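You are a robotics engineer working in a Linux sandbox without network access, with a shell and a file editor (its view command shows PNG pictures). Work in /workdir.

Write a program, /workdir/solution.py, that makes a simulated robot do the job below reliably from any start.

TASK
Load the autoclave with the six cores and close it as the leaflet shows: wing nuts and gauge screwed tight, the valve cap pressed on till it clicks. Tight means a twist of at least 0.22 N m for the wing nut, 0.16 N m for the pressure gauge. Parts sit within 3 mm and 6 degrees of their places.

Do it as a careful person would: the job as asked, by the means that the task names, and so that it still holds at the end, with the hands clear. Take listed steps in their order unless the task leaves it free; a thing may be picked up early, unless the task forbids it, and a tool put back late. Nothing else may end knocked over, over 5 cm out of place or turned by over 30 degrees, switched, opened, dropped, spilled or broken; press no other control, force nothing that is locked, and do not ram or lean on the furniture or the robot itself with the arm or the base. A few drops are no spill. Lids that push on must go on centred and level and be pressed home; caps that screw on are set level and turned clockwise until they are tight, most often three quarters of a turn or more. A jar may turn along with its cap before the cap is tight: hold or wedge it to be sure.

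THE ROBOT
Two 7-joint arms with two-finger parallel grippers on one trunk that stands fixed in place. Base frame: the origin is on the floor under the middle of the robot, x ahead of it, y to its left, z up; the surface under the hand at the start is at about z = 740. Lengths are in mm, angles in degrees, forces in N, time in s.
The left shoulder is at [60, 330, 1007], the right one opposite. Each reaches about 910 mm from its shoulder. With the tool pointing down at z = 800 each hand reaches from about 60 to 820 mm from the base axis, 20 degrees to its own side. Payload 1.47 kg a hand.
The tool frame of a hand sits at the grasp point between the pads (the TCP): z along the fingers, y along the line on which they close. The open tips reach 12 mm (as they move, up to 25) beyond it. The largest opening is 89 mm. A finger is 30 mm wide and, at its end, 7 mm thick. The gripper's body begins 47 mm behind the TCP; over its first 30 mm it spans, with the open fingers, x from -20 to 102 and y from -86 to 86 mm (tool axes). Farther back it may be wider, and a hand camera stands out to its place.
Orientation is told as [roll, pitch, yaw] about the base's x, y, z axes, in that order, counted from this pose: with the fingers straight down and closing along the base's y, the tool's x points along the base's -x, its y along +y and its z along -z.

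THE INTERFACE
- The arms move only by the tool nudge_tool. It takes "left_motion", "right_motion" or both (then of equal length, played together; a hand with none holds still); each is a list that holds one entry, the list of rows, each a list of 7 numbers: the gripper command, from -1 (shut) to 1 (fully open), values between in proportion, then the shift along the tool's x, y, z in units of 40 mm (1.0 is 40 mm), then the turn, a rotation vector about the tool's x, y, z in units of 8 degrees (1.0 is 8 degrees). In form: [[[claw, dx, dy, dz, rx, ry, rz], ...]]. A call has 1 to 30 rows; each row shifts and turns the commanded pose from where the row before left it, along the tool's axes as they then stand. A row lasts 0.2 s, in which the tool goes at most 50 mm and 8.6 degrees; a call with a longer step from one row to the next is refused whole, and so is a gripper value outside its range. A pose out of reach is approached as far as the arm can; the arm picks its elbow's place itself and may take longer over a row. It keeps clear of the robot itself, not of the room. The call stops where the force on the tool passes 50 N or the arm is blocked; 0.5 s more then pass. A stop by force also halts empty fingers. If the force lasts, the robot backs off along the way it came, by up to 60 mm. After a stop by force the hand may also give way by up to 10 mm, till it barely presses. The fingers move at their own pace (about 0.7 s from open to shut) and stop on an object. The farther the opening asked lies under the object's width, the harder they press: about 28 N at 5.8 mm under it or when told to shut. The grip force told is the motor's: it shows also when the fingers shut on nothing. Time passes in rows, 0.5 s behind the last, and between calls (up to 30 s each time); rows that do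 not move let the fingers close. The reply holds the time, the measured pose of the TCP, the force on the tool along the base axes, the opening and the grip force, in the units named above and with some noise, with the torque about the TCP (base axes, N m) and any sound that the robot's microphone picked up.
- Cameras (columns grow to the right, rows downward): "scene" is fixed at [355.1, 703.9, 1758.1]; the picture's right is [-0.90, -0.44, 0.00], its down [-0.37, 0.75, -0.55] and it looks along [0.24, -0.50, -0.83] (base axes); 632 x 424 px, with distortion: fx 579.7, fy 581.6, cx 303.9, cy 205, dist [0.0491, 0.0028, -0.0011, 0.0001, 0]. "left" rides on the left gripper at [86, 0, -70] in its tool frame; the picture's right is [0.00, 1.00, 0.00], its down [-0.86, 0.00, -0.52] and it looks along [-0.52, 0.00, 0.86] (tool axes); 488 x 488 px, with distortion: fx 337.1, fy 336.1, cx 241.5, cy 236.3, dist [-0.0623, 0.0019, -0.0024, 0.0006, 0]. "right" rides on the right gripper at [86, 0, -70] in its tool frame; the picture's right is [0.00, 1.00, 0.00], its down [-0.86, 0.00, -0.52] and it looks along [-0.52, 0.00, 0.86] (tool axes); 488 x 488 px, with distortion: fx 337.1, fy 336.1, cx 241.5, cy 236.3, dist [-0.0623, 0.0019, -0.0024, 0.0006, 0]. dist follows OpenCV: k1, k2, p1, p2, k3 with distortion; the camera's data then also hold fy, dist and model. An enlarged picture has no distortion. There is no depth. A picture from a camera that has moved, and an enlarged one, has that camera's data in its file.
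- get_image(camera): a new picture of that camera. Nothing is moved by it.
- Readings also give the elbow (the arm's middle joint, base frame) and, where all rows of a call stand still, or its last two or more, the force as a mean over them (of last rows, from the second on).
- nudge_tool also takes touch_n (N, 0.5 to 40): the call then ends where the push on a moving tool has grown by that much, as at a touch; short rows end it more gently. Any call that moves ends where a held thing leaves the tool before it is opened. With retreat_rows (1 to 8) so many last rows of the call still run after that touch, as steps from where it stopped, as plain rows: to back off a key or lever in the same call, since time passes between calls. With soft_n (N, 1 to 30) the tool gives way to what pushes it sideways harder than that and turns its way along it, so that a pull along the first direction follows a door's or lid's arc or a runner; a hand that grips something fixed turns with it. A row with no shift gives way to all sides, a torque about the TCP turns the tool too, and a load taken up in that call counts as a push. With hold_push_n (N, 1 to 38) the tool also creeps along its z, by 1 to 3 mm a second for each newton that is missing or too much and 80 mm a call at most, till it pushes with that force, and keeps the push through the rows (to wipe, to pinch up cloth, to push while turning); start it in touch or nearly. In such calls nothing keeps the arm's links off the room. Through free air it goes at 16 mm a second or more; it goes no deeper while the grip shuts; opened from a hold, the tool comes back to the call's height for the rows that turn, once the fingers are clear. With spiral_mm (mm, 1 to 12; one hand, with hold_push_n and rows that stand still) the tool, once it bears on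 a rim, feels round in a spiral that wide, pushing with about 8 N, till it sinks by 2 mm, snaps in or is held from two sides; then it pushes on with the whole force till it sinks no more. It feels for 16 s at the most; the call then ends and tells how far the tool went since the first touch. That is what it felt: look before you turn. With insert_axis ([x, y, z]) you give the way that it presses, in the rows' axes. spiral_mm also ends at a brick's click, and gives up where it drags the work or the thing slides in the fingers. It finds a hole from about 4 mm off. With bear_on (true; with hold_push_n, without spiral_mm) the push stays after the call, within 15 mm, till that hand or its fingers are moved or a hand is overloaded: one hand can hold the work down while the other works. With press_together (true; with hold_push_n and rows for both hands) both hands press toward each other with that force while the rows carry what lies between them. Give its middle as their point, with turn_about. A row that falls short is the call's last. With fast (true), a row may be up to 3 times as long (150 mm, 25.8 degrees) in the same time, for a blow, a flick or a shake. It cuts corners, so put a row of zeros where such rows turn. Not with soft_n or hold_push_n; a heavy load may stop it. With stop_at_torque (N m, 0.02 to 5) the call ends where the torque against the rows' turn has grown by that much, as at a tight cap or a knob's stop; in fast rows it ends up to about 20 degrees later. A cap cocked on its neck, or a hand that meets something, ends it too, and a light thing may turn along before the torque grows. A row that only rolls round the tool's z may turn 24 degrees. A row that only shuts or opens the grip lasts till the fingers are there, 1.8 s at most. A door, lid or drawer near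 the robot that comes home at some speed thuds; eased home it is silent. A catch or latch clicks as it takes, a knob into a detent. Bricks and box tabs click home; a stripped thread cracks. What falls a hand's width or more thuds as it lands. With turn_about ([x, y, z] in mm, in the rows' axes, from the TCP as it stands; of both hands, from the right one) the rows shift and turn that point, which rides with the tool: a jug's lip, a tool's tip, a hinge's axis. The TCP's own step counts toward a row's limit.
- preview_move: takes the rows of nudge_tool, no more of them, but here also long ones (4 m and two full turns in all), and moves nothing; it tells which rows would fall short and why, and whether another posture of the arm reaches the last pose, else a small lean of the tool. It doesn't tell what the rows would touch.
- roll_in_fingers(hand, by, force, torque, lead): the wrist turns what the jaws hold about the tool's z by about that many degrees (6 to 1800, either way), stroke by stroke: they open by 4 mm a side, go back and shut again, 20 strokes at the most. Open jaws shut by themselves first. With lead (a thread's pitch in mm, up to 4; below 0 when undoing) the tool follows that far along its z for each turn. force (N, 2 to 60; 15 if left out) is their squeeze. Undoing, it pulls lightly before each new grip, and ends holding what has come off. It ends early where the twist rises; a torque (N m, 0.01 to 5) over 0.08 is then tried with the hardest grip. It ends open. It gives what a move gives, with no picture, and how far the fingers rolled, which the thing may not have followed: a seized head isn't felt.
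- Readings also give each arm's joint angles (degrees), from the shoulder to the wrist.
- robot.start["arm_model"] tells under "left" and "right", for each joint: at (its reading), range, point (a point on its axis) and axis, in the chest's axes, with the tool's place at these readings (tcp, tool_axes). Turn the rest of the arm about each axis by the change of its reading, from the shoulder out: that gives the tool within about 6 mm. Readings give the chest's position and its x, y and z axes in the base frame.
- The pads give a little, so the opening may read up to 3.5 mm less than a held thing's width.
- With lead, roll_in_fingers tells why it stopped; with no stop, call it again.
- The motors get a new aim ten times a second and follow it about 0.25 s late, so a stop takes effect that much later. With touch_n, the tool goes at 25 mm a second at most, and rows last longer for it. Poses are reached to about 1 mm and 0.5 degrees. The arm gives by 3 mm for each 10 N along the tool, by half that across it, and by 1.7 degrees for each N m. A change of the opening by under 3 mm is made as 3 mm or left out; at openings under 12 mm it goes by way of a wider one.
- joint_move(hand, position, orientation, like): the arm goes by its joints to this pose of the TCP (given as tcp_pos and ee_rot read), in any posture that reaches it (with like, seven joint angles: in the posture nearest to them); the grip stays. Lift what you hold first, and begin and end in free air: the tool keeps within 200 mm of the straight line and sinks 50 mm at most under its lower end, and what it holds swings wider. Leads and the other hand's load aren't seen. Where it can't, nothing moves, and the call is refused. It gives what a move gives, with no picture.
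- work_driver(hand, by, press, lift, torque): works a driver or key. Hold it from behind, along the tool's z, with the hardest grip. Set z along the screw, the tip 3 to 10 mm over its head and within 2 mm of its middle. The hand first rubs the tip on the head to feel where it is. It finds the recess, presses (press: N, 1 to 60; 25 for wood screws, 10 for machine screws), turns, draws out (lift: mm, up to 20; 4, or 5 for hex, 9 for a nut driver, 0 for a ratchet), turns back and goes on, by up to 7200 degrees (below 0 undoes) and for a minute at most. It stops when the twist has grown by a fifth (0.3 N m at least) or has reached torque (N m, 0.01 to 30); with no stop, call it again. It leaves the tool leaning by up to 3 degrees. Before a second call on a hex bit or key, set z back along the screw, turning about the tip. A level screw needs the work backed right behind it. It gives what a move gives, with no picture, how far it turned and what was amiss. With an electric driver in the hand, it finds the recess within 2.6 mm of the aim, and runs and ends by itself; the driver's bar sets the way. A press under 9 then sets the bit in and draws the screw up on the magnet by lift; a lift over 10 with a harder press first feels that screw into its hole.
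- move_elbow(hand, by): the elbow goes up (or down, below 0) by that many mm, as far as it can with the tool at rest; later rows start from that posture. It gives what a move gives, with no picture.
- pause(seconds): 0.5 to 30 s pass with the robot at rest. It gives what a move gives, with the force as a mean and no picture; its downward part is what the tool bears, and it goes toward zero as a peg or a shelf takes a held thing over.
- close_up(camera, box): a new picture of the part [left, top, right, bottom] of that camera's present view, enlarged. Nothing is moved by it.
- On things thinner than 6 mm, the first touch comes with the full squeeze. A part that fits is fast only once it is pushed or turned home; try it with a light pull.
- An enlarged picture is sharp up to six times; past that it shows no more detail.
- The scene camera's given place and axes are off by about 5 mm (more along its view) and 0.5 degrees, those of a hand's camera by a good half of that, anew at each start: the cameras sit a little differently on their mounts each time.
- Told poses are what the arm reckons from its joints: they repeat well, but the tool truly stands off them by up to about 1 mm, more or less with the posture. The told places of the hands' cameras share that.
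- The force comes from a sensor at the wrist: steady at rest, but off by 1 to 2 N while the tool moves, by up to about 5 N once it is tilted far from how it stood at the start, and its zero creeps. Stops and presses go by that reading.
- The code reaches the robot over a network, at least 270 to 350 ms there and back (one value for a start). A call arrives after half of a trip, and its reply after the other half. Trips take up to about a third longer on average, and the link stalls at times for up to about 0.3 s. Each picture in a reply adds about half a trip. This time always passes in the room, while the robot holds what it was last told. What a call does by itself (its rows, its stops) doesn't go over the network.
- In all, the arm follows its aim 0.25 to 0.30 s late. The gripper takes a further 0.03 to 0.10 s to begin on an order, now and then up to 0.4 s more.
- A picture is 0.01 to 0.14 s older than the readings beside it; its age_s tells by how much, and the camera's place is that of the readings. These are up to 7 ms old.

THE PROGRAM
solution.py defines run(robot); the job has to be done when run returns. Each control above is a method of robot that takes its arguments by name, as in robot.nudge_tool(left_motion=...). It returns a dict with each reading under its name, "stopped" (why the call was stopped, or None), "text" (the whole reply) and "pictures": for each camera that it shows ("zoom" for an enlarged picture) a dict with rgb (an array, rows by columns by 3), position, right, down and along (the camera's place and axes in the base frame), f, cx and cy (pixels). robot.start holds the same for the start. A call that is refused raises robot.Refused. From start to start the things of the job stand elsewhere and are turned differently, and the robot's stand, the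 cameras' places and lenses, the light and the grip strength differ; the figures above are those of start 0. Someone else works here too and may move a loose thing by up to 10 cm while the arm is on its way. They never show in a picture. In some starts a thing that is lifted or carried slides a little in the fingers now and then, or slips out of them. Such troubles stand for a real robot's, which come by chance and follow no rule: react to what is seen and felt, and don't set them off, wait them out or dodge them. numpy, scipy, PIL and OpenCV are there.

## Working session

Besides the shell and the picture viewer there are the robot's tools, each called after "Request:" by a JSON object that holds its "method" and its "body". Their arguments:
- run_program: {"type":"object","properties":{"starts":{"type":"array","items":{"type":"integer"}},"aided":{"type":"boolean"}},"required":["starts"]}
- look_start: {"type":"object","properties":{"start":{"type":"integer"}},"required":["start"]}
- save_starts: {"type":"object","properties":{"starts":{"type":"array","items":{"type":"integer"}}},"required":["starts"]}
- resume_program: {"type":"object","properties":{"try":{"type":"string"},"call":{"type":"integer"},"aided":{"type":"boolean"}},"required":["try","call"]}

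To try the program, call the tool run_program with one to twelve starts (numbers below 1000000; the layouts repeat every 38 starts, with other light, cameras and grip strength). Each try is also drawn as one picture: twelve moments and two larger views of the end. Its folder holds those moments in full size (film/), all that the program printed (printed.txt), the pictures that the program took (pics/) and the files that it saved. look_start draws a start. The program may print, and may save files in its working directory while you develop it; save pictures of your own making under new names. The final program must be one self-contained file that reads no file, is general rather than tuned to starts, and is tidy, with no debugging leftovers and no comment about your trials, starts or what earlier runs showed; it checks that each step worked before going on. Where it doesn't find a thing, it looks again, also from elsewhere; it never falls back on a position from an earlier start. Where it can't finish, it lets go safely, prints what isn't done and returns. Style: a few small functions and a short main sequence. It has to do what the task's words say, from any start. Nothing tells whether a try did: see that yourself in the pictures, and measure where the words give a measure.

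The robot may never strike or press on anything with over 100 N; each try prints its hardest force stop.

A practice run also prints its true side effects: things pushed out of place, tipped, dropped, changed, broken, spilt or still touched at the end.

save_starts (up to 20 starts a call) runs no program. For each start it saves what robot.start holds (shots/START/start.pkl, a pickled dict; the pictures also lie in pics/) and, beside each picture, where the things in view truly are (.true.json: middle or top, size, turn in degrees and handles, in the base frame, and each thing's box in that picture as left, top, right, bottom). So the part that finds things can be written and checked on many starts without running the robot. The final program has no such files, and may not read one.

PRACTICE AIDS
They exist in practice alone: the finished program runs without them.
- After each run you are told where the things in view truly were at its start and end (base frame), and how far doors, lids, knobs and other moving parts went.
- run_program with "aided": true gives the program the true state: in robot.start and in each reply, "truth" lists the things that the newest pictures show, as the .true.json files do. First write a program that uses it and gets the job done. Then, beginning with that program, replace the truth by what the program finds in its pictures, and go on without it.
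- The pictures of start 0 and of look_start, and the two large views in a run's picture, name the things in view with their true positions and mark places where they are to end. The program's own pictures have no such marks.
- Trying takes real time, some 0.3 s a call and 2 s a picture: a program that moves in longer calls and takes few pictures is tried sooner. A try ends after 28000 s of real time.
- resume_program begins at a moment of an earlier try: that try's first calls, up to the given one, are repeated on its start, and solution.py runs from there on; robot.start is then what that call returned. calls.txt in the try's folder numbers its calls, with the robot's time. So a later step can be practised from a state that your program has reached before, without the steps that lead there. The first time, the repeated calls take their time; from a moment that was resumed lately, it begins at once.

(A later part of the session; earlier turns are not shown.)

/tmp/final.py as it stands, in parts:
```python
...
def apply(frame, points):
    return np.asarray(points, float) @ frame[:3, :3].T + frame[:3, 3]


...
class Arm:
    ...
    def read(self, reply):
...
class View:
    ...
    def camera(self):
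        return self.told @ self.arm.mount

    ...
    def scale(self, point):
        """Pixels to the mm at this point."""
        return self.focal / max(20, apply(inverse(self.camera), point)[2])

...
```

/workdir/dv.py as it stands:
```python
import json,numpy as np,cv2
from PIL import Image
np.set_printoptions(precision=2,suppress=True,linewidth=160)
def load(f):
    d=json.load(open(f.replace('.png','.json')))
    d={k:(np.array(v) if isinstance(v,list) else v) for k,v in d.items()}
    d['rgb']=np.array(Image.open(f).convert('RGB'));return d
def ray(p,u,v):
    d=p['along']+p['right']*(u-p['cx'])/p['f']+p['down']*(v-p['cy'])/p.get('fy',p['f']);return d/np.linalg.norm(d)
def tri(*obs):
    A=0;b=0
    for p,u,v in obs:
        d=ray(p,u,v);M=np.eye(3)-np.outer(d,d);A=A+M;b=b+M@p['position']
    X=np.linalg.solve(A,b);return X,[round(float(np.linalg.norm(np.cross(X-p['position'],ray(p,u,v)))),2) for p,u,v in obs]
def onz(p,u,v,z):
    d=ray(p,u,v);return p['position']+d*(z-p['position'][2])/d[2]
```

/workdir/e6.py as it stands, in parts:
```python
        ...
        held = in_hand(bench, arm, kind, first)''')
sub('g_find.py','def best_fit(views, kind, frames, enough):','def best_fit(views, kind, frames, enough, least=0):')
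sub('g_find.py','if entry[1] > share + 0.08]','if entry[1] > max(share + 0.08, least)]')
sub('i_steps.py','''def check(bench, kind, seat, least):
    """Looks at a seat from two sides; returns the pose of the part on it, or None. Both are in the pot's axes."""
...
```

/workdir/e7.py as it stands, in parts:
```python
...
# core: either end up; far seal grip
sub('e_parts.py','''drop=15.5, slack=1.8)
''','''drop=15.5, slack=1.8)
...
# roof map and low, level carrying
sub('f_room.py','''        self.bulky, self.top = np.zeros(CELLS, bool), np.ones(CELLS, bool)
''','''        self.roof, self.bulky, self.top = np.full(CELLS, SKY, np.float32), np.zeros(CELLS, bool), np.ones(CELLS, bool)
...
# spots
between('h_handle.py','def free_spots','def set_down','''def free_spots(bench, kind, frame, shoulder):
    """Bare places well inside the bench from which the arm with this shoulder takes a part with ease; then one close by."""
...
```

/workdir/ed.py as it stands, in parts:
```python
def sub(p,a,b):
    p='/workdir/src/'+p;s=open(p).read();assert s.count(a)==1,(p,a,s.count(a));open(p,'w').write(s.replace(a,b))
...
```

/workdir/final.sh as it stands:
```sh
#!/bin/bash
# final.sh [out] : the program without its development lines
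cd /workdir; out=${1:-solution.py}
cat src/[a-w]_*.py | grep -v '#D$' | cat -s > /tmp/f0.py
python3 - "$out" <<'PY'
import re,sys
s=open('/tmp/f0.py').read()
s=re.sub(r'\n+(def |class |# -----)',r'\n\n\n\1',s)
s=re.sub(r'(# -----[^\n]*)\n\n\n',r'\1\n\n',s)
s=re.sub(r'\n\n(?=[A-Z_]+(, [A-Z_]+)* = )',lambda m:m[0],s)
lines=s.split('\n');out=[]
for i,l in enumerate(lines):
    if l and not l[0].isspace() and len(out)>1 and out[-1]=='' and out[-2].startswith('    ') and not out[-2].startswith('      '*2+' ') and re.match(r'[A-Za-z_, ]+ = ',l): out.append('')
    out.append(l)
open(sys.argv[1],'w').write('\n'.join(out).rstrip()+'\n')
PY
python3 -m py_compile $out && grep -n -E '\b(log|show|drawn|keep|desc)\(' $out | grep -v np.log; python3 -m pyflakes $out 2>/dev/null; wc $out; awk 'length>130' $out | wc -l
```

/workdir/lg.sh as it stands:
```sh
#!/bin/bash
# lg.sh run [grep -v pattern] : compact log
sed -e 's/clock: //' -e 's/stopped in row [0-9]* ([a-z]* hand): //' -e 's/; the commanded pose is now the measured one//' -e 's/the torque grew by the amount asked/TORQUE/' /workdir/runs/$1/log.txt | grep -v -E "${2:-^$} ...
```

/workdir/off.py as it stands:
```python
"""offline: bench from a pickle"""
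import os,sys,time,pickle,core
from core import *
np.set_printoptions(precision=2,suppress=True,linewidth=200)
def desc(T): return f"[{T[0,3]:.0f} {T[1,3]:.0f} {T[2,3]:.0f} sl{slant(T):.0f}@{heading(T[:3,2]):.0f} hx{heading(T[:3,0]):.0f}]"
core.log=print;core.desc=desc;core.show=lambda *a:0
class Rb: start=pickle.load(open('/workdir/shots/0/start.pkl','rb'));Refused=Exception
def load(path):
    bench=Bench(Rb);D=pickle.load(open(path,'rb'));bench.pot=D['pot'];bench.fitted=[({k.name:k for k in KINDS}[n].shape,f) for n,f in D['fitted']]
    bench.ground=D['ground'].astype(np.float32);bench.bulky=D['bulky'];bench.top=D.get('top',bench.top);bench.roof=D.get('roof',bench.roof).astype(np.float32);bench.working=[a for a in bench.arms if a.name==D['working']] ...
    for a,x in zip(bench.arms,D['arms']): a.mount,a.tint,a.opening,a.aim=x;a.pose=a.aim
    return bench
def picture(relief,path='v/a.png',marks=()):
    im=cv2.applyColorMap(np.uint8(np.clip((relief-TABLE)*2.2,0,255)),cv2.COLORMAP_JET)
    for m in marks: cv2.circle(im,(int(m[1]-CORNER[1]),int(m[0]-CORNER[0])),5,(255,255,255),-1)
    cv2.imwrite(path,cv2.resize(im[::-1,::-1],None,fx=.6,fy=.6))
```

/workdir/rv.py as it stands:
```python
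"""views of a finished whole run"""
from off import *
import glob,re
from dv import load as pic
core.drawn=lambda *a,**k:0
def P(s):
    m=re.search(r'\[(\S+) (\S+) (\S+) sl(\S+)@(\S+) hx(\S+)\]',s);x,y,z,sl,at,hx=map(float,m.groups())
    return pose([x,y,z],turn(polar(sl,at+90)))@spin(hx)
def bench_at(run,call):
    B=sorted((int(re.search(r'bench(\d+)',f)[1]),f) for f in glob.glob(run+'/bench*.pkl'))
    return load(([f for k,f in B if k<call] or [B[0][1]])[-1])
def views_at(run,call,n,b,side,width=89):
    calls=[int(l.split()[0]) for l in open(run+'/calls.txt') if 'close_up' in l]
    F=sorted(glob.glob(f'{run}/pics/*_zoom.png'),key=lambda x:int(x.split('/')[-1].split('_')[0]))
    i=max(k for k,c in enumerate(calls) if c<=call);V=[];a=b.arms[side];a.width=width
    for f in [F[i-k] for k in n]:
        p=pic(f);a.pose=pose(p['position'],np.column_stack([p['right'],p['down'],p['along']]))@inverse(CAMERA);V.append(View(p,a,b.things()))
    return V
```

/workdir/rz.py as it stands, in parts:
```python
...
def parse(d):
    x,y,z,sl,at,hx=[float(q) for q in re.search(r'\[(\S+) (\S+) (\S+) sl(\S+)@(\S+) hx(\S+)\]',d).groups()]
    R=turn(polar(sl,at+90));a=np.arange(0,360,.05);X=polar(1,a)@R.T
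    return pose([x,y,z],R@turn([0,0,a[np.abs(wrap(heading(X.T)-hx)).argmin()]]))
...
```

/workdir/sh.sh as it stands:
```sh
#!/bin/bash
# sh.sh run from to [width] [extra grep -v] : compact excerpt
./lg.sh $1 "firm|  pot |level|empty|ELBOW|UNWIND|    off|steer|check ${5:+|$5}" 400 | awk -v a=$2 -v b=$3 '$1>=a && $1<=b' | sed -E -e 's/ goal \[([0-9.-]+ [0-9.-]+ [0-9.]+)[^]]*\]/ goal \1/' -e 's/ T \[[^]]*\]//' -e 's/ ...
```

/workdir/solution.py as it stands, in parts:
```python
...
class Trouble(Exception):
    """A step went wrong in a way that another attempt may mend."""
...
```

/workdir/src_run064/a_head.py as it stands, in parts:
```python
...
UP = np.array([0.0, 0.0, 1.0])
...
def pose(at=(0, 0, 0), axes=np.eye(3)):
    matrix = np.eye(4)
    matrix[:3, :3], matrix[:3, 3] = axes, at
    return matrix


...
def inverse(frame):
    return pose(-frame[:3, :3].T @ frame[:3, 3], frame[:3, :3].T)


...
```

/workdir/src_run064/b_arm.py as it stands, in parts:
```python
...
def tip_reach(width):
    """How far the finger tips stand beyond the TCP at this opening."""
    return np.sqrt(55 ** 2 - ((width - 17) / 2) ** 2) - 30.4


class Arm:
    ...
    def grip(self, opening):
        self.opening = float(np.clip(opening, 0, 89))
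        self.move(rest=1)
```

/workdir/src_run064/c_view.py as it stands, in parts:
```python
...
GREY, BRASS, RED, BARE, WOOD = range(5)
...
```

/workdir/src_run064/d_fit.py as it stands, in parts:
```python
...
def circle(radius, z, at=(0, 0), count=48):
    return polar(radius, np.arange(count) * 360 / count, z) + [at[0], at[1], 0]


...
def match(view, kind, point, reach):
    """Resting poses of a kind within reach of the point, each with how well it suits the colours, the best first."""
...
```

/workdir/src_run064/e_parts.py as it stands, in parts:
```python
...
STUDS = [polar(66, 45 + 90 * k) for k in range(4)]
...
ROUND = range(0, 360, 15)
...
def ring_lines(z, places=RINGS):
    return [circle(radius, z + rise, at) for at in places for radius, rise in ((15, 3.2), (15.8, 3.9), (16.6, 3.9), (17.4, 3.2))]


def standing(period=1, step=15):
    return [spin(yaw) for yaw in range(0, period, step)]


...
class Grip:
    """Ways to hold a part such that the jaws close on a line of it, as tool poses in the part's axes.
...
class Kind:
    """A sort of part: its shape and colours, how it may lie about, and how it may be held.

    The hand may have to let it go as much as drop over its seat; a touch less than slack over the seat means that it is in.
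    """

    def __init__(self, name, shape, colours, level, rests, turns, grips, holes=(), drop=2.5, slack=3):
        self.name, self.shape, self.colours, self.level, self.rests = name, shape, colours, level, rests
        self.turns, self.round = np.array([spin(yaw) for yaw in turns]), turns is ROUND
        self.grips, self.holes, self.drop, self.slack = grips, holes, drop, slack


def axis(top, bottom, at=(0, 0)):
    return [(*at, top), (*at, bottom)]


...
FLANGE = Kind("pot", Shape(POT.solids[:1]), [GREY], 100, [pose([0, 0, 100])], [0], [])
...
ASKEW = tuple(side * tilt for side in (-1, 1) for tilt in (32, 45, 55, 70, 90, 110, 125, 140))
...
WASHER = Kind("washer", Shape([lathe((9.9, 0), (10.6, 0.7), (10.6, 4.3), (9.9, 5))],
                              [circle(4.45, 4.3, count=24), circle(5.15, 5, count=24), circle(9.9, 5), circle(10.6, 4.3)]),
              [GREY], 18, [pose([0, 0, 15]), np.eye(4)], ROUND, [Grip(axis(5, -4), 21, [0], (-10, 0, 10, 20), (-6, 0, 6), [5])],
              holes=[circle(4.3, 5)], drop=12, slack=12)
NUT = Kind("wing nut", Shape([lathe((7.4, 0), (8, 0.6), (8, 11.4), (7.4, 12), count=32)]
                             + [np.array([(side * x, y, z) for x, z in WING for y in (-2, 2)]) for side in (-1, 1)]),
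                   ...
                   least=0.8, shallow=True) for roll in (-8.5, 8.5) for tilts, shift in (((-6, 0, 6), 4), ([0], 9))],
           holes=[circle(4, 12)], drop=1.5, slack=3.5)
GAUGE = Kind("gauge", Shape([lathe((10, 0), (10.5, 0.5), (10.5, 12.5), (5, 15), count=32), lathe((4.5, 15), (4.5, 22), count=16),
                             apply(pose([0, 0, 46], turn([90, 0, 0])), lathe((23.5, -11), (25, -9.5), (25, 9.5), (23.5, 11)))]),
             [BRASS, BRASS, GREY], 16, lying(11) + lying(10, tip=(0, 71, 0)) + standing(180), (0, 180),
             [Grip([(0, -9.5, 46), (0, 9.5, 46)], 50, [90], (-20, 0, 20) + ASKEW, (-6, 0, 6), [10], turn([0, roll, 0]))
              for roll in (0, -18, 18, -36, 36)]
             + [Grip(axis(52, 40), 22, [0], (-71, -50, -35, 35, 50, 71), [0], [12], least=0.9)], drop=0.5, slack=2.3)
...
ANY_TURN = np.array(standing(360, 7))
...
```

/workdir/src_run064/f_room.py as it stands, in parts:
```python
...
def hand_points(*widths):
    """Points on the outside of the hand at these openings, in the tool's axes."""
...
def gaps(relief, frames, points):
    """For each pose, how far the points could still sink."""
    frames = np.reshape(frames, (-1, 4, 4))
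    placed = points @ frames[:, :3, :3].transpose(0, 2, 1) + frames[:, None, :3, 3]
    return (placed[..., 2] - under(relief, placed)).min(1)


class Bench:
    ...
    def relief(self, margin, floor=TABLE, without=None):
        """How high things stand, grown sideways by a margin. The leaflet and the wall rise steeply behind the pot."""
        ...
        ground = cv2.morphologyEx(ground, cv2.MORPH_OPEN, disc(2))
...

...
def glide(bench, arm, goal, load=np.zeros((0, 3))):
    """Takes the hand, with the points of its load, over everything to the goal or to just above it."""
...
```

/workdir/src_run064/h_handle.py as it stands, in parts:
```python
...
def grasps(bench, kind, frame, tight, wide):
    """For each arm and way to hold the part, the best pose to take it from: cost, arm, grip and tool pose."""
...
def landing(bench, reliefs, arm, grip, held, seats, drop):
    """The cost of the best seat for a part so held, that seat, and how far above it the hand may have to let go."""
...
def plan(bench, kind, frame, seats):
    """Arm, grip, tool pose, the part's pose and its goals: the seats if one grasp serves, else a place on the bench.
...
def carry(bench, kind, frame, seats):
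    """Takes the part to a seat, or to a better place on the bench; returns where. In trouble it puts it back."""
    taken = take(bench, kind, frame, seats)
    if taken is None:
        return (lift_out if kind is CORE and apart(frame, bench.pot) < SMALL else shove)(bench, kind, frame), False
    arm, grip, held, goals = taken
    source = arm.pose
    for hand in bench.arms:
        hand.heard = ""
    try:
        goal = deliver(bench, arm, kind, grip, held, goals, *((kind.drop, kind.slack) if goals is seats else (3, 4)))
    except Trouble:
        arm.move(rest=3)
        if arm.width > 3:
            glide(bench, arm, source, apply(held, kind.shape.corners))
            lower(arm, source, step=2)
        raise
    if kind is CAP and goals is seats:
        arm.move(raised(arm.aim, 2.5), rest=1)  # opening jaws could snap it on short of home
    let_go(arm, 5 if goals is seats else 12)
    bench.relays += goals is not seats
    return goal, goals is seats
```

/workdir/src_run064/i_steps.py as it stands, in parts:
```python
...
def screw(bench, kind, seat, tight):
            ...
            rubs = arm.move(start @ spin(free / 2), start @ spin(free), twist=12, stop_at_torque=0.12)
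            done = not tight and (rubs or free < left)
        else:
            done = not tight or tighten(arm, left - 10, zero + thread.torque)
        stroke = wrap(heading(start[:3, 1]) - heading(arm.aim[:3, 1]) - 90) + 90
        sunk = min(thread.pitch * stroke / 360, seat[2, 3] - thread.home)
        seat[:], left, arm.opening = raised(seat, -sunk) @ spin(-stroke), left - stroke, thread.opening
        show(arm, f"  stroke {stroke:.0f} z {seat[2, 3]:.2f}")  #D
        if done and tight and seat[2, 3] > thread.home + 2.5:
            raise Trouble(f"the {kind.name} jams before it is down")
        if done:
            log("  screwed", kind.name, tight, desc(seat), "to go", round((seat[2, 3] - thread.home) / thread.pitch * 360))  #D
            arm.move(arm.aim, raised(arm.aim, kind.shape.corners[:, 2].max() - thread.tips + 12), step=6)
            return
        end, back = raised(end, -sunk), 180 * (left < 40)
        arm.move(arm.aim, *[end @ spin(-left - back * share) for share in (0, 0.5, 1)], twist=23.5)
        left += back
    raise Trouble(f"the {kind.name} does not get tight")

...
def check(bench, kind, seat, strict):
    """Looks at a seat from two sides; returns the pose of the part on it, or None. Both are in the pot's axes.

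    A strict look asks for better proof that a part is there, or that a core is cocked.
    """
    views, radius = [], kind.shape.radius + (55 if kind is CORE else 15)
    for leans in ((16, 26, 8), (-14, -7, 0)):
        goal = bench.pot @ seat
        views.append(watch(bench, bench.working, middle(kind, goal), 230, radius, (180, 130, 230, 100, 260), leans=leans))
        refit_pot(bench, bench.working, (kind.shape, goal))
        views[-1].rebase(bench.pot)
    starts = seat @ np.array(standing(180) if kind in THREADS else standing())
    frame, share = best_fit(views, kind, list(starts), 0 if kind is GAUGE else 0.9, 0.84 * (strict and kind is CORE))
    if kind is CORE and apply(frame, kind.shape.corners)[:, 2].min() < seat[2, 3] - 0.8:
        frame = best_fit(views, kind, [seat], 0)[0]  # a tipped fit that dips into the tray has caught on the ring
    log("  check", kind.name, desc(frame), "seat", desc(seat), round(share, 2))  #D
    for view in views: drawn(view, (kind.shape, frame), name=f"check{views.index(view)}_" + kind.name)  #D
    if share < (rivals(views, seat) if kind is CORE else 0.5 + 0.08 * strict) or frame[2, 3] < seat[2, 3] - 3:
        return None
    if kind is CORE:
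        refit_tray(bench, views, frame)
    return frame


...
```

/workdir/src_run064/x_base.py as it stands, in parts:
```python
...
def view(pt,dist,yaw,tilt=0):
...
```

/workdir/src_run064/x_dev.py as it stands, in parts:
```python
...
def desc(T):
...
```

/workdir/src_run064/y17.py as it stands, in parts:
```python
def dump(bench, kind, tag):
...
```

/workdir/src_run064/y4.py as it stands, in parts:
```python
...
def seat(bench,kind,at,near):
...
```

```bash
cd /workdir && ./sh.sh 064_start193 1150 1460 175 "miss|shut|hover|in hand|inspect" | head -50; grep -H "check wing nut" runs/0{59,60,64}_*/log.txt | awk '$NF>0.5 && $NF<0.66' | cut -c1-140
```

```text
1150 stroke 180 z 21.96 right [551.5 -36.8 903.2 sl179.9@166 hx-59.3] err [ 0.02 -0.71 0.2 ] w 4.3 F [0.4 2.7 3.2] 2420.0
1153 stroke 180 z 21.34 right [551.1 -36.0 901.5 sl179.8@147 hx-59.1] err [-0.38 0.09 -0.87] w 4.3 F [-1.3 3.9 -0.1] 2428.8
1156 stroke 180 z 20.71 right [551.3 -36.5 901.1 sl179.8@95 hx-58.9] err [-0.18 -0.41 -0.65] w 4.3 F [ 0.4 2.5 -0.3] 2438.3
1159 stroke 180 z 20.09 right [551.3 -36.2 900.6 sl179.8@147 hx-59.3] err [-0.18 -0.11 -0.52] w 4.3 F [0.4 1.6 0.1] 2448.4
1162 stroke 180 z 19.46 right [551.2 -36.5 899.2 sl179.9@121 hx-58.9] err [-0.28 -0.41 -1.3 ] w 4.3 F [ 1.2 2.6 -1.3] 2458.2
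1165 stroke 73 z 19.21 right [550.9 -36.9 899.3 sl179.9@-42 hx48.1] err [-0.58 -0.81 -0.57] w 4.3 F [ 1. 2.8 -0.7] 2467.1
1165 screwed wing nut False [-46.8 -46.9 19.2 sl0.0@0 hx47.8] to go 60
1175 fit [484.2 24.0 748.7 sl91.0@42 hx131.3] 0.91
1175 shove wing nut 4.9 left [482.5 27.7 777.5 sl135.0@20 hx-160.0] [-37.5 64.95 0. ] 6.7 53.13
1183 shoved left [442.9 93.3 778.1 sl135.2@20 hx-160.4] err [-2.06 0.65 0.57] w 0.0 F [0.2 0.9 0.1] 2525.6
1196 fit [485.5 32.9 748.3 sl90.1@-4 hx85.7] 0.8
1196 shove wing nut 6.57 left [486.0 30.2 777.5 sl135.0@10 hx-170.0] [-37.5 64.95 0. ] 6.28 53.13
1203 !! the held thing left the tool
1203 shoved left [477.0 43.4 782.0 sl134.9@10 hx-169.5] w 0.0 F [-0.1 1.2 1.7] 2583.5 the held thing left the tool
1216 fit [487.0 29.4 748.1 sl90.8@3 hx92.7] 0.82
1216 shove wing nut 8.59 left [483.7 27.5 776.0 sl125.0@10 hx10.0] [-37.5 64.95 0. ] 6.02 53.13
1224 !! the held thing left the tool
1224 shoved left [476.5 39.0 781.2 sl124.5@10 hx10.4] w 0.0 F [0.3 1.1 1.7] 2645.0 the held thing left the tool
1238 fit [489.4 34.0 748.0 sl90.3@-2 hx88.1] 0.84
1238 shove wing nut 10.12 left [485.9 33.6 774.4 sl125.0@-0 hx-0.0] [-37.5 64.95 0. ] 7.64 53.13
1244 !! the held thing left the tool
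1245 shoved left [447.8 97.3 780.0 sl124.8@-0 hx0.1] err [-0.1 0.85 -0.7 ] w 0.0 F [ 0.5 1.3 -0.4] 2714.0
1259 fit [490.0 30.8 747.4 sl90.7@-1 hx89.5] 0.83
1259 shove wing nut 10.05 left [483.3 27.5 769.0 sl115.0@10 hx10.0] [-37.5 64.95 0. ] 10.17 53.13
1266 shoved left [471.2 45.1 772.0 sl114.7@9 hx10.9] w 0.0 F [ 0.6 1.7 -0.3] 2782.5 TOUCH
1277 fit [490.1 57.7 747.1 sl89.6@-1 hx88.8] 0.9
1277 shove wing nut 9.53 left [483.5 54.4 769.0 sl115.0@10 hx10.0] [-37.5 64.95 0. ] 9.9 53.13
1284 shoved left [471.5 65.8 771.4 sl115.1@9 hx10.4] w 0.0 F [ 0.1 1.7 -0.4] 2836.2 TOUCH
1296 fit [490.7 80.8 746.9 sl90.4@-1 hx89.1] 0.86
1296 shove wing nut 5.1 left [479.2 45.4 769.1 sl165.0@45 hx179.0] [ 0. 75. 0.] 8.51 0
1302 shoved left [477.1 119.7 769.9 sl165.1@46 hx179.0] err [-2.15 -0.73 0.75] w 0.0 F [-0.2 1. 0.7] 2891.9
1314 fit [503.2 103.1 747.4 sl89.8@-40 hx50.1] 0.88
1314 shove wing nut 5.17 left [486.7 57.2 770.2 sl156.0@45 hx177.4] [ 0. 75. 0.] 5.56 0
1322 shoved left [486.9 133.3 770.9 sl156.2@45 hx177.4] err [0.17 1.12 0.7 ] w 0.0 F [-0.2 1.3 0.5] 2959.6
1332 fit [513.9 155.0 748.4 sl89.9@-44 hx46.1] 0.83
1332 plan wing nut right cost 0.82 of 22 relay [585.0 -230.0 748.0 sl90.0@151 hx-119.2] tool [523.0 148.8 767.4 sl174.4@-133 hx46.1] in part [3.4 -18.8 11.0 sl90.0@100 hx-170.
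1352 set: rise 1.2 gap -0.5 part [585.1 -228.6 747.6 sl90.4@-169 hx101.1] goal 585.0 -230.0 748.0 right [574.5 -230.2 769.0 sl171.2@-77 hx-80.0] w 21.8 F [1.1 2.5 0.5] 3031.4 
1362 fit [585.3 -226.9 747.5 sl90.1@-169 hx-79.5] 0.9
1362 plan wing nut right cost 3.97 of 22 relay [585.0 -230.0 740.0 sl0.0@0 hx0.0] tool [560.8 -228.7 765.9 sl170.9@-79 hx-169.5] in part [-2.9 -18.4 24.4 sl90.0@82 hx39.0]
1383 set: rise -3.0 gap 0.0 part [586.5 -231.1 743.4 sl26.8@121 hx29.9] goal 585.0 -230.0 743.4 right [586.7 -239.4 773.8 sl116.5@111 hx126.1] w 38.2 F [0.9 2.3 0.5] 3095.5 TO
1387 TROUBLE the wing nut does not go into its place
1405 fit [587.2 -233.9 740.0 sl0.0@92 hx30.9] 0.83
1405 plan wing nut right cost 0.0 of 108 direct tool [592.9 -243.4 770.0 sl180.0@0 hx120.9] in part [0.0 11.0 30.0 sl180.0@0 hx-90.0]
1420 set: rise -3.0 gap -0.4 part [644.9 -35.7 866.2 sl0.2@132 hx-17.0] goal 644.7 -36.4 866.6 right [647.9 -25.3 896.8 sl179.0@-23 hx-107.2] w 37.8 F [0.6 2.7 0.4] 3180.1 TOU
1439 stroke 46 z 26.34 right [644.1 -35.7 905.7 sl179.9@-18 hx-63.4] err [ 0.05 0.27 -0.58] w 4.3 F [0.7 1.6 0.3] 3218.8
1442 stroke 180 z 25.71 right [645.3 -37.6 904.8 sl179.8@-0 hx-63.6] err [ 1.25 -1.63 -1.32] w 4.3 F [2.3 0.1 0.2] 3227.8
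1445 stroke 180 z 25.09 right [645.2 -37.1 904.3 sl179.9@-19 hx-63.6] err [ 1.15 -1.13 -1.19] w 4.3 F [ 2.9 -0.1 0.2] 3236.4
1448 stroke 180 z 24.46 right [645.2 -37.8 904.2 sl179.5@-27 hx-63.7] err [ 1.15 -1.83 -0.67] w 4.3 F [ 3.6 -0.8 0.3] 3245.2
1451 stroke 180 z 23.84 right [645.2 -37.9 903.1 sl179.8@-0 hx-63.6] err [ 1.15 -1.93 -1.14] w 4.3 F [3.6 0.2 0. ] 3253.9
1454 stroke 180 z 23.21 right [645.3 -37.4 902.4 sl179.8@-37 hx-63.4] err [ 1.25 -1.43 -1.22] w 4.3 F [1.7 0.4 0.3] 3262.6
runs/059_start123/log.txt: 741   check wing nut [46.4 46.7 27.2 sl0.2@22 hx37.4] seat [46.7 46.7 26.5 sl0.0@0 hx0.0] 0.63
runs/059_start92/log.txt:1138   check wing nut [46.4 -46.6 24.9 sl0.5@-30 hx50.9] seat [46.7 -46.7 26.5 sl0.0@0 hx0.0] 0.6
runs/060_start22/log.txt:1093   check wing nut [46.5 -46.5 25.8 sl0.4@-3 hx47.8] seat [46.7 -46.7 26.5 sl0.0@0 hx0.0] 0.64
runs/060_start23/log.txt: 952   check wing nut [-46.8 -46.4 26.8 sl0.3@-105 hx133.8] seat [-46.7 -46.7 26.5 sl0.0@0 hx0.0] 0.55
```

```bash
cd /workdir && grep -n "set: \|plan \|in hand" runs/064_start207/log.txt | awk '$2>=1000' | sed -E -e 's/^[0-9]+://' -e 's/ (left|right) \[.*//' -e 's/in hand .* -> /in hand /' -e 's/ tool \[.*//' -e 's/  +/ /g' | cut -c1-140 | tail -62
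```

```text
1001 set: rise -3.0 gap 6.9 part [593.5 -35.0 872.9 sl0.6@68 hx0.4] goal [594.6 -36.0 866.1 sl0.3@106 hx0.5]
1004 in hand [3.2 -0.0 28.8 sl124.7@-179 hx-89.4] 0.84
1008 set: rise -3.0 gap 7.1 part [596.0 -33.5 873.3 sl0.5@163 hx0.1] goal [594.7 -35.5 866.1 sl0.3@107 hx0.5]
1011 in hand [3.0 -0.4 28.8 sl124.7@-179 hx-86.9] 0.88
1015 set: rise -3.0 gap 5.9 part [594.8 -35.9 872.1 sl0.4@123 hx0.6] goal [594.5 -35.9 866.3 sl0.4@109 hx0.4]
1018 in hand [3.3 0.0 28.8 sl124.7@-179 hx-88.4] 0.87
1021 set: rise -3.0 gap 5.7 part [595.2 -36.4 872.0 sl0.4@108 hx0.3] goal [594.5 -36.2 866.3 sl0.4@110 hx0.5]
1024 in hand [3.3 -0.1 28.8 sl124.7@-179 hx-86.7] 0.89
1028 set: rise -3.0 gap 6.9 part [595.4 -33.4 873.1 sl0.4@89 hx0.5] goal [594.4 -35.9 866.3 sl0.4@109 hx0.4]
1031 in hand [3.7 0.2 28.8 sl124.7@-179 hx-88.4] 0.88
1034 set: rise -3.0 gap 6.6 part [593.6 -32.7 872.7 sl0.4@124 hx0.1] goal [594.3 -36.1 866.1 sl0.4@109 hx0.5]
1037 in hand [3.1 -0.0 28.8 sl124.7@-179 hx-89.5] 0.86
1041 set: rise -3.0 gap 7.2 part [596.5 -34.6 873.3 sl0.6@88 hx0.8] goal [594.3 -35.9 866.2 sl0.4@112 hx0.4]
1044 in hand [3.1 -0.5 28.8 sl124.7@-180 hx-91.0] 0.83
1047 set: rise -3.0 gap 7.0 part [592.4 -34.7 873.2 sl0.7@118 hx0.1] goal [594.6 -35.7 866.2 sl0.4@112 hx0.3]
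1050 in hand [3.5 0.0 28.8 sl124.7@-179 hx-89.7] 0.84
1053 set: rise -3.0 gap 5.7 part [594.9 -37.0 871.7 sl0.2@109 hx0.2] goal [594.3 -36.1 865.9 sl0.4@111 hx0.2]
1056 in hand [3.0 -0.2 28.8 sl124.7@-179 hx-89.6] 0.86
1060 set: rise -3.0 gap 0.5 part [594.3 -37.3 866.6 sl0.7@120 hx-0.2] goal [594.5 -35.8 866.2 sl0.4@113 hx0.2]
1285 plan gauge right cost 0.42 of 90 relay [525.0 220.0 751.0 sl90.0@127 hx-143.3]
1297 in hand [-43.9 26.8 13.3 sl90.1@-35 hx-125.2] 0.93
1302 set: rise -1.8 gap -0.3 part [525.5 219.2 750.8 sl90.1@167 hx-103.3] goal [525.0 220.0 751.0 sl90.0@167 hx-103.3]
1314 plan gauge left cost 2.47 of 210 direct
1325 in hand [21.1 25.4 39.8 sl120.4@-139 hx-61.6] 0.86
1328 set: rise -3.0 gap 4.8 part [548.1 9.5 888.8 sl0.7@159 hx0.1] goal [548.1 8.7 884.0 sl0.3@112 hx0.1]
1331 in hand [20.8 25.4 39.9 sl120.7@-139 hx-61.4] 0.84
1335 set: rise -3.0 gap 5.0 part [545.8 10.7 889.0 sl0.3@116 hx0.2] goal [547.9 8.7 884.0 sl0.3@113 hx-0.0]
1338 in hand [20.8 25.4 39.9 sl120.7@-139 hx-61.3] 0.84
1341 set: rise -3.0 gap 4.9 part [548.4 8.0 889.0 sl0.3@115 hx-0.4] goal [548.2 8.8 884.1 sl0.3@115 hx-0.1]
1344 in hand [20.9 25.5 39.8 sl120.6@-139 hx-61.4] 0.84
1348 set: rise -3.0 gap 4.9 part [546.3 9.4 888.9 sl0.4@98 hx-0.2] goal [548.1 8.8 884.1 sl0.3@116 hx-0.1]
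1351 in hand [21.2 25.6 39.7 sl120.3@-139 hx-61.6] 0.83
1354 set: rise -3.0 gap 4.6 part [548.6 10.0 888.6 sl0.7@135 hx0.1] goal [548.2 8.5 884.0 sl0.3@116 hx-0.2]
1357 in hand [20.5 25.3 39.9 sl120.7@-139 hx-61.3] 0.82
1361 set: rise -3.0 gap 5.1 part [547.6 8.2 889.3 sl0.3@92 hx0.2] goal [548.2 9.0 884.2 sl0.3@117 hx-0.2]
1364 in hand [21.2 25.7 39.7 sl120.3@-139 hx-61.6] 0.83
1367 set: rise -3.0 gap 4.3 part [549.3 10.1 888.6 sl0.4@-166 hx-0.4] goal [548.1 8.7 884.1 sl0.3@118 hx-0.2]
1370 in hand [21.1 25.6 39.7 sl120.3@-139 hx-61.6] 0.86
1373 set: rise -3.0 gap 0.8 part [547.6 12.1 885.1 sl0.3@-147 hx-0.0] goal [548.0 8.7 884.2 sl0.3@118 hx-0.2]
1421 plan valve cap right cost 0.42 of 62 direct
1434 in hand [2.9 -0.0 35.4 sl169.9@1 hx-179.9] 0.88
1440 set: rise -3.0 gap 0.3 part [547.8 -26.4 860.4 sl0.5@54 hx-86.7] goal [547.4 -26.4 860.1 sl0.3@110 hx-86.7]
```

```bash
cd /workdir && python3 - <<'E'
from ed import *
sub('h_handle.py','''        if arm.width > 3:
            glide(bench, arm, source''','''        aloft = gaps(bench.relief(2), arm.pose, hand_points(0))[0] > 0  # lower down, emptied jaws may have shut on a rod or stud
        if abs(arm.width - grip.width) <= 4 or aloft and arm.width > 3:
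            glide(bench, arm, source''')
sub('e_parts.py','''    The hand may have to let it go as much as drop over its seat; a touch less than slack over the seat means that it is in.
    """

    def __init__(self, name, shape, colours, level, rests, turns, grips, holes=(), drop=2.5, slack=3):''','''    The hand may have to let it go as much as drop over its seat; a touch less than slack over the seat means that it is in.
    Proof is the share of its outline that has to be seen there.
    """

    def __init__(self, name, shape, colours, level, rests, turns, grips, holes=(), drop=2.5, slack=3, proof=0.5):''')
sub('e_parts.py','''self.grips, self.holes, self.drop, self.slack = grips, holes, drop, slack''','''self.grips, self.holes, self.drop, self.slack, self.proof = grips, holes, drop, slack, proof''')
sub('e_parts.py','''              [GREY], 18, [pose([0, 0, 15]), np.eye(4)], ROUND, [Grip(axis(5, -4), 21, [0], (-10, 0, 10, 20), (-6, 0, 6), [5])],
              holes=[circle(4.3, 5)], drop=12, slack=12)''','''              [GREY], 18, [pose([0, 0, 15]), np.eye(4)], ROUND,
              [Grip(axis(5, -4), 21, [0], (-10, 0, 10, 20), (-6, 0, 6), [5], least=0.23)],
              holes=[circle(4.3, 5)], drop=12, slack=12, proof=0.39)''')
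sub('e_parts.py','''holes=[circle(4, 12)], drop=1.5, slack=3.5)''','''holes=[circle(4, 12)], drop=1.5, slack=3.5, proof=0.46)''')
sub('i_steps.py','''0 if kind is GAUGE else 0.9,''','''0 if kind in (WASHER, GAUGE) else 0.9,''')
sub('i_steps.py','''else 0.5 + 0.08 * strict)''','''else kind.proof + 0.05 * strict)''')
E
./mk.sh y9; cat > t44.py <<'E'
from rv import *
b=bench_at('runs/064_start205',600)
seats=b.pot@pose(STUDS[3]+14*UP)@ANY_TURN
for name,f in (('bench',pose([570,220,739.8])),('bench2',pose([512,392,740.2])),('bench3',pose([400,-300,739.5])),('lid',b.pot@pose([-21.9,-9.4,14])),('stud',b.pot@pose(STUDS[2]+14*UP)),('peg',pose([495.5,-153.5,754.9]))):
    print(name,end=' ');r=plan(b,WASHER,f,seats)
    if r is None: print(None)
E
python3 t44.py; ls runs/064_start205/bench*.pkl | tr '\n' ' '
```

```text
bench plan washer left cost 1.52 of 3 relay [570 220 740 sl0@0 hx0] tool [565 217 766 sl180@0 hx30] in part [6 0 26 sl180@0 hx-180]
bench2 plan washer left cost 1.54 of 3 relay [570 370 740 sl0@0 hx0] tool [507 389 766 sl180@0 hx30] in part [6 0 26 sl180@0 hx-180]
bench3 plan washer right cost 2.16 of 3 relay [495 115 740 sl0@0 hx0] tool [406 -300 766 sl180@0 hx-0] in part [-6 0 27 sl180@0 hx180]
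lid plan washer left cost 2.03 of 4 relay [570 220 740 sl0@0 hx0] tool [620 48 880 sl180@0 hx15] in part [6 0 26 sl180@0 hx180]
stud plan washer left cost 1.53 of 6 relay [570 220 740 sl0@0 hx0] tool [596 9 880 sl180@0 hx30] in part [6 0 26 sl180@0 hx-180]
peg plan washer right cost 1.98 of 24 direct tool [499 -165 778 sl160@105 hx105] in part [12 0 23 sl160@180 hx-180]
runs/064_start205/bench117.pkl runs/064_start205/bench164.pkl runs/064_start205/bench211.pkl runs/064_start205/bench259.pkl runs/064_start205/bench295.pkl runs/064_start205/bench332.pkl runs/064_start205/bench375.pkl runs/064_start205/bench413.pkl runs/064_start205/bench456.pkl runs/064_start205/bench496.pkl runs/064_start205/bench536.pkl runs/064_start205/bench584.pkl runs/064_start205/bench973.pkl 
```

```bash
cd /workdir && cat > t44.py <<'E'
from rv import *
b=bench_at('runs/064_start205',600)
f=pose([570,220,739.8])
rel=[b.relief(m,without=(WASHER.shape,f)) for m in (2,5)]
O=grasps(b,WASHER,f,*rel)
for k in range(4):
  seats=b.pot@pose(STUDS[k]+14*UP)@ANY_TURN
  for c,arm,grip,tool,part in O:
    held=inverse(tool)@part
    tools=seats@inverse(held);hand=hand_points(grip.width+4)
    rise=np.maximum(-3,1-gaps(rel[0],tools,hand))
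    print(k,round(c,2),arm.name,desc(inverse(held)),landing(b,rel,arm,grip,held,seats,12)[::2],rise.min())
print(tip_reach(21),tip_reach(25),tip_reach(33))
E
python3 t44.py
```

```text
0 1.08 left [6 0 26 sl180@0 hx-180] (np.float64(1.4389143072334847), np.float64(4.186028274398154)) 4.186028274398154
0 1.08 left [0 0 26 sl180@0 hx-180] (np.float64(1.4389143072334893), np.float64(4.186028274398154)) 4.186028274398154
0 1.08 left [-6 -0 26 sl180@0 hx-180] (np.float64(1.4389143072334893), np.float64(4.186028274398154)) 4.186028274398154
1 1.08 left [6 0 26 sl180@0 hx-180] (np.float64(1.4422540318998958), np.float64(4.207954677108205)) 4.207193108535307
1 1.08 left [0 0 26 sl180@0 hx-180] (np.float64(1.4422540318999186), np.float64(4.207954677108319)) 4.207193108535307
1 1.08 left [-6 -0 26 sl180@0 hx-180] (np.float64(1.4422540318998958), np.float64(4.207954677108205)) 4.207193108535307
2 1.08 left [6 0 26 sl180@0 hx-180] (np.float64(0.46417833447588147), np.float64(-0.6791227955734485)) -0.6823229021980524
2 1.08 left [0 0 26 sl180@0 hx-180] (np.float64(0.4652464909944947), np.float64(-0.6737820129803822)) -0.6783996099227352
2 1.08 left [-6 -0 26 sl180@0 hx-180] (np.float64(0.4640502892704526), np.float64(-0.6797630216005928)) -0.6824314034674899
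3 1.08 left [6 0 26 sl180@0 hx-180] (np.float64(inf), np.float64(-0.7776511725229511)) -0.7847897397301722
3 1.08 left [0 0 26 sl180@0 hx-180] (np.float64(inf), np.float64(-0.7736970441385438)) -0.7828061990729793
3 1.08 left [-6 -0 26 sl180@0 hx-180] (np.float64(inf), np.float64(-0.7641481330074384)) -0.7842104028638914
24.563624334645183 24.454352607609913 24.015071441651166
```

```bash
cd /workdir && ./final.sh /tmp/final.py; python3 - <<'E'
import ast,re
s=open('/tmp/final.py').read();t=ast.parse(s)
names=[n.id for n in ast.walk(t) if isinstance(n,ast.Name)]+[n.attr for n in ast.walk(t) if isinstance(n,ast.Attribute)]
defs=[n.name for n in ast.walk(t) if isinstance(n,(ast.FunctionDef,ast.ClassDef))]
print('unused defs',[d for d in defs if d not in names])
tops=[x.id for n in t.body if isinstance(n,ast.Assign) for tt in n.targets for x in ast.walk(tt) if isinstance(x,ast.Name)]
print('unused consts',[d for d in tops if names.count(d)<2])
st={n.attr for n in ast.walk(t) if isinstance(n,ast.Attribute) and isinstance(n.ctx,ast.Store)}
ld={n.attr for n in ast.walk(t) if isinstance(n,ast.Attribute) and isinstance(n.ctx,ast.Load)}
print('attrs never read',st-ld)
import builtins,symtable
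g=set(defs)|set(tops)|{'np','cv2','ConvexHull','Rotation','namedtuple','product'}|set(dir(builtins))
def walk(tb):
    for sy in tb.get_symbols():
        if sy.is_global() and sy.is_referenced() and sy.get_name() not in g: print('undefined',tb.get_name(),sy.get_name())
        if tb.get_type()=='function' and sy.is_local() and not sy.is_referenced() and sy.get_name()!='_' and not any(sy.get_name() in [x.get_name() for x in c.get_symbols()] for c in tb.get_children()): print('unused local',tb.get_name(),sy.get_name())
    for c in tb.get_children(): walk(c)
walk(symtable.symtable(s,'f','exec'))
print([ (i+1,len(l)) for i,l in enumerate(s.split('\n')) if len(l)>130])
E
grep -n "#" /tmp/final.py | grep -v "# ------" | cut -c1-170; grep -n "open(\|print(" /tmp/final.py
```

```text
 1552 10603 81401 /tmp/final.py
17
unused defs ['__init__', '__init__', '__init__', '__init__', '__init__', '__init__']
unused consts []
attrs never read set()
undefined top k
undefined top at
undefined top radii
undefined top radius
undefined top z
undefined top x
undefined top y
undefined top roll
undefined top tilts
undefined top shift
unused local genexpr .0
unused local lathe at
unused local lathe count
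unused local misses where
unused local match span
unused local trace shifts
unused local ring_lines z
unused local lying height
unused local lying tip
unused local __init__ axes
unused local genexpr .0
unused local genexpr .0
unused local genexpr .0
unused local genexpr .0
unused local genexpr .0
unused local choose_view distance
unused local choose_view wrists
unused local choose_view tilt
unused local choose_view leans
unused local choose_view around
unused local choose_view shape
unused local choose_view frame
unused local genexpr .0
unused local best_fit least
unused local best_fit changes
unused local genexpr .0
unused local fallen back
unused local genexpr .0
unused local genexpr .0
unused local genexpr .0
unused local genexpr .0
unused local set_down kind
unused local set_down spot
unused local set_down tipped
unused local plan leans
unused local tips_over usable
unused local coax outward
unused local pushes relief
unused local pushes hand
unused local genexpr .0
unused local genexpr .0
unused local genexpr .0
unused local press top
unused local genexpr .0
unused local genexpr .0
[(432, 136), (435, 132), (457, 135), (543, 131), (555, 147), (566, 135), (588, 141), (613, 132), (809, 137), (819, 131), (828, 131), (855, 139), (929, 132), (1211, 136), (1212, 131), (1468, 134), (1472, 140)]
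597:SMALL = 45  # a part of less than this radius can fall into the pot
1057:# Where round its seat a part is tried in turn; x is toward the camera, which sees a held part a little too far off.
1269:        aloft = gaps(bench.relief(2), arm.pose, hand_points(0))[0] > 0  # lower down, emptied jaws may have shut on a rod or stud
1275:        arm.move(raised(arm.aim, 2.5), rest=1)  # opening jaws could snap it on short of home
1382:        frame = best_fit(views, kind, [seat], 0)[0]  # a tipped fit that dips into the tray has caught on the ring
1549:        print(f"Not done: {'; '.join(steps)} ({reason}).")
1551:        print("The autoclave is loaded and closed.")
```

```bash
cd /workdir && awk 'length>130' /tmp/final.py
```

```text
        layers = sorted(zip([apply(frame, solid) for solid in kind.shape.solids], kind.colours), key=lambda layer: layer[0][:, 2].max())
            fill(stencil, (eye + (corners - eye) * (middle[2] - eye[2]) / (corners[:, 2:] - eye[2]) - middle) / cell + half, colour)
            seen = [nearest_edges(view.rgb, view.project(point + shifts), np.tile(normal, (len(spots), 1)), 1.5 * view.scale(point))[1]
                                 lathe((4, 34), (4, 76.6), (2.5, 78.1), count=16)], ring_lines(4) + [circle(2.5, 78.1, count=16)]),
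             Grip([(0, 13, 12), (0, -13, 12)], 24, (0, 180), (-20, 0, 20), (-11, 0, 11), [0], turn([90, 0, 0]), least=0.27)], drop=15.5, slack=1.8)
           [GREY] * 3 + [BRASS] * 2 + [GREY] * 4, 6, standing(360, 10), [0], [Grip(axis(32, 12), 22, ROUND, LEANS, [0], [7])], slack=8)
           [Grip(axis(24, 8), 22, [0], (-30, -20, -10, 0, 10, 20, 30, 45), (-7, 0, 7), (0, 5)), Grip(axis(24, 2), 22, [0], ASKEW, [0], [6])],
            parts.append(lattice((-wide, wide), half + np.interp(back, [40, 49, 56.5, 65, 70], [14, 25, 33.5, 50, 55]), tip - back))
        matches = sorted([(score, frame, view) for view in bench.views for score, frame in match(view, FLANGE, view.camera[:3, 3], 200)],
        for distance, wrist, tilt in ((250, 70, 19), (230, 120, 0), (220, 180, 40), (300, 180, 12), (230, 240, 0), (250, 290, 19)):
    matches = [(score, middle(kind, frame)) for view in bench.views for score, frame in match(view, kind, view.camera[:3, 3], 290)]
        frame, share = max([(frame, share)] + [entry for entry in fits if entry[1] > max(share + 0.08, least)], key=lambda entry: entry[1])
        through = np.concatenate([seen[kind.shape.hides(apply(back, eye), apply(back, points), -1)] for eye, points, seen in lines])
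    firm, slid = (max((fit([view], kind.shape, frame, spread, reach, arm.pose[:3, :3]) for frame in frames), key=lambda entry: entry[1])
                  for frames, spread, reach in ((turned, (1.5, 1, 0.03, 2, 0.1, 6), 3), (turned + swung, (1.5, 1, 3, 2, 6, 6), 6)))
    parts = [(shape, inverse(carrier) @ frame) for shape, frame in [(shape, bench.pot @ seat) for shape, seat in load] + list(strays)]
    kind = Kind("loaded carrier", shape, [], 0, [], [0], [Grip(axis(77, low), 8, ROUND, range(-10, 11, 5), [0], [38.5 - low / 2])], slack=9)
```

```bash
cd /workdir && cp /tmp/final.py /tmp/before.py && python3 - <<'E'
from ed import *
sub('d_fit.py','''zip([apply(frame, solid) for solid in kind.shape.solids], kind.colours), key=lambda''','''zip([apply(frame, solid) for solid in kind.shape.solids], kind.colours),
                        key=lambda''')
sub('d_fit.py','''(corners[:, 2:] - eye[2]) - middle) / cell + half, colour)''','''(corners[:, 2:] - eye[2]) - middle) / cell + half,
                 colour)''')
sub('d_fit.py','''np.tile(normal, (len(spots), 1)), 1.5 * view.scale(point))[1]''','''np.tile(normal, (len(spots), 1)),
                                  1.5 * view.scale(point))[1]''')
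sub('e_parts.py','''(2.5, 78.1), count=16)], ring_lines(4)''','''(2.5, 78.1), count=16)],
                                ring_lines(4)''')
sub('e_parts.py','''least=0.27)], drop=15.5''','''least=0.27)],
            drop=15.5''')
sub('e_parts.py','''standing(360, 10), [0], [Grip(''','''standing(360, 10), [0],
           [Grip(''')
sub('e_parts.py','''(0, 5)), Grip(axis(24, 2), 22, [0], ASKEW, [0], [6])],
           slack=4)''','''(0, 5)),
            Grip(axis(24, 2), 22, [0], ASKEW, [0], [6])], slack=4)''')
sub('f_room.py','''[14, 25, 33.5, 50, 55]), tip - back))''','''[14, 25, 33.5, 50, 55]),
                                 tip - back))''')
sub('g_find.py','''for view in bench.views for score, frame in match(view, FLANGE, view.camera[:3, 3], 200)],
                         key=''','''for view in bench.views
                          for score, frame in match(view, FLANGE, view.camera[:3, 3], 200)], key=''')
sub('g_find.py','''(220, 180, 40), (300, 180, 12)''','''(220, 180, 40),
                                      (300, 180, 12)''')
sub('g_find.py','''for view in bench.views for score, frame in match(view, kind,''','''for view in bench.views
               for score, frame in match(view, kind,''')
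sub('g_find.py','''max(share + 0.08, least)], key=lambda''','''max(share + 0.08, least)],
                           key=lambda''')
sub('g_find.py','''apply(back, points), -1)] for eye,''','''apply(back, points), -1)]
                                  for eye,''')
sub('h_handle.py','''for frame in frames), key=lambda entry: entry[1])
                  for frames, spread, reach in ((turned, (1.5, 1, 0.03, 2, 0.1, 6), 3), (turned''','''for frame in frames),
                      key=lambda entry: entry[1])
                  for frames, spread, reach in ((turned, (1.5, 1, 0.03, 2, 0.1, 6), 3),
                                                (turned''')
sub('i_steps.py','''inverse(carrier) @ frame) for shape, frame in [(shape,''','''inverse(carrier) @ frame)
             for shape, frame in [(shape,''')
sub('i_steps.py','''shape, [], 0, [], [0], [Grip(''','''shape, [], 0, [], [0],
                [Grip(''')
E
./final.sh; python3 -c "
import ast
print(ast.dump(ast.parse(open('/tmp/before.py').read()))==ast.dump(ast.parse(open('/workdir/solution.py').read())))"; cp solution.py final_a.py; cp -r src src_final_a; sed -n 1,30p solution.py; tail -22 solution.py
```

```text
 1567 10603 81779 solution.py
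0
True
"""Loads the bench autoclave and closes it, in the order of its leaflet."""
from collections import namedtuple
from itertools import product

import cv2
import numpy as np
from scipy.spatial import ConvexHull
from scipy.spatial.transform import Rotation

UP = np.array([0.0, 0.0, 1.0])
TABLE = 740.0


class Trouble(Exception):
    """A step went wrong in a way that another attempt may mend."""


class Lost(Exception):
    """The job can't be finished."""


# ---------------------------------------------------------------- poses (4 x 4 matrices, mm and degrees)

def turn(vector):
    return Rotation.from_rotvec(np.asarray(vector, float), degrees=True).as_matrix()


def pose(at=(0, 0, 0), axes=np.eye(3)):
    matrix = np.eye(4)
    matrix[:3, :3], matrix[:3, 3] = axes, at

def fit_gauge(bench):
    persist(fasten, bench, GAUGE, persist(start_thread, bench, GAUGE, (0, 0)), True)


def fit_cap(bench):
    persist(press, bench, CAP, persist(install, bench, CAP, pose(polar(36, -90, 20.5)) @ ANY_TURN))


def run(robot):
    bench = Bench(robot)
    steps = {"finding the pot": find_pot, "loading the cores": load_cores, "seal, lid and washers": cover_pot,
             "wing nuts": fasten_nuts, "gauge": fit_gauge, "valve cap": fit_cap}
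    try:
        for name, step in list(steps.items()):
            step(bench)
            del steps[name]
    except (Lost, robot.Refused) as reason:
        print(f"Not done: {'; '.join(steps)} ({reason}).")
    else:
        print("The autoclave is loaded and closed.")
    bench.working.park()
```

```bash
cd /workdir && python3 - <<'E'
from ed import *
sub('i_steps.py','''        if done and tight and seat[2, 3] > thread.home + 2.5:
            raise Trouble(f"the {kind.name} jams before it is down")
''','''        if done and tight:
            if seat[2, 3] > thread.home + 2.5:
                raise Trouble(f"the {kind.name} jams before it is down")
            print(f"The {kind.name} is tight at {arm.torque[2] - zero:.2f} N m.")
''')
E
./final.sh; cp solution.py final_a.py; rm -r src_final_a; cp -r src src_final_a; grep -n -A34 "^def screw" solution.py | tail -22
```

```text
 1569 10613 81877 solution.py
0
1337-            raise Trouble(f"the jaws have missed the {kind.name}")
1338-        free = min(left, (seat[2, 3] - thread.home) / thread.pitch * 360 - 60)
1339-        if free > 5 and not rubs:
1340-            rubs = arm.move(start @ spin(free / 2), start @ spin(free), twist=12, stop_at_torque=0.12)
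1341-            done = not tight and (rubs or free < left)
1342-        else:
1343-            done = not tight or tighten(arm, left - 10, zero + thread.torque)
1344-        stroke = wrap(heading(start[:3, 1]) - heading(arm.aim[:3, 1]) - 90) + 90
1345-        sunk = min(thread.pitch * stroke / 360, seat[2, 3] - thread.home)
1346-        seat[:], left, arm.opening = raised(seat, -sunk) @ spin(-stroke), left - stroke, thread.opening
1347-        if done and tight:
1348-            if seat[2, 3] > thread.home + 2.5:
1349-                raise Trouble(f"the {kind.name} jams before it is down")
1350-            print(f"The {kind.name} is tight at {arm.torque[2] - zero:.2f} N m.")
1351-        if done:
1352-            arm.move(arm.aim, raised(arm.aim, kind.shape.corners[:, 2].max() - thread.tips + 12), step=6)
1353-            return
1354-        end, back = raised(end, -sunk), 180 * (left < 40)
1355-        arm.move(arm.aim, *[end @ spin(-left - back * share) for share in (0, 0.5, 1)], twist=23.5)
1356-        left += back
1357-    raise Trouble(f"the {kind.name} does not get tight")
1358-
```

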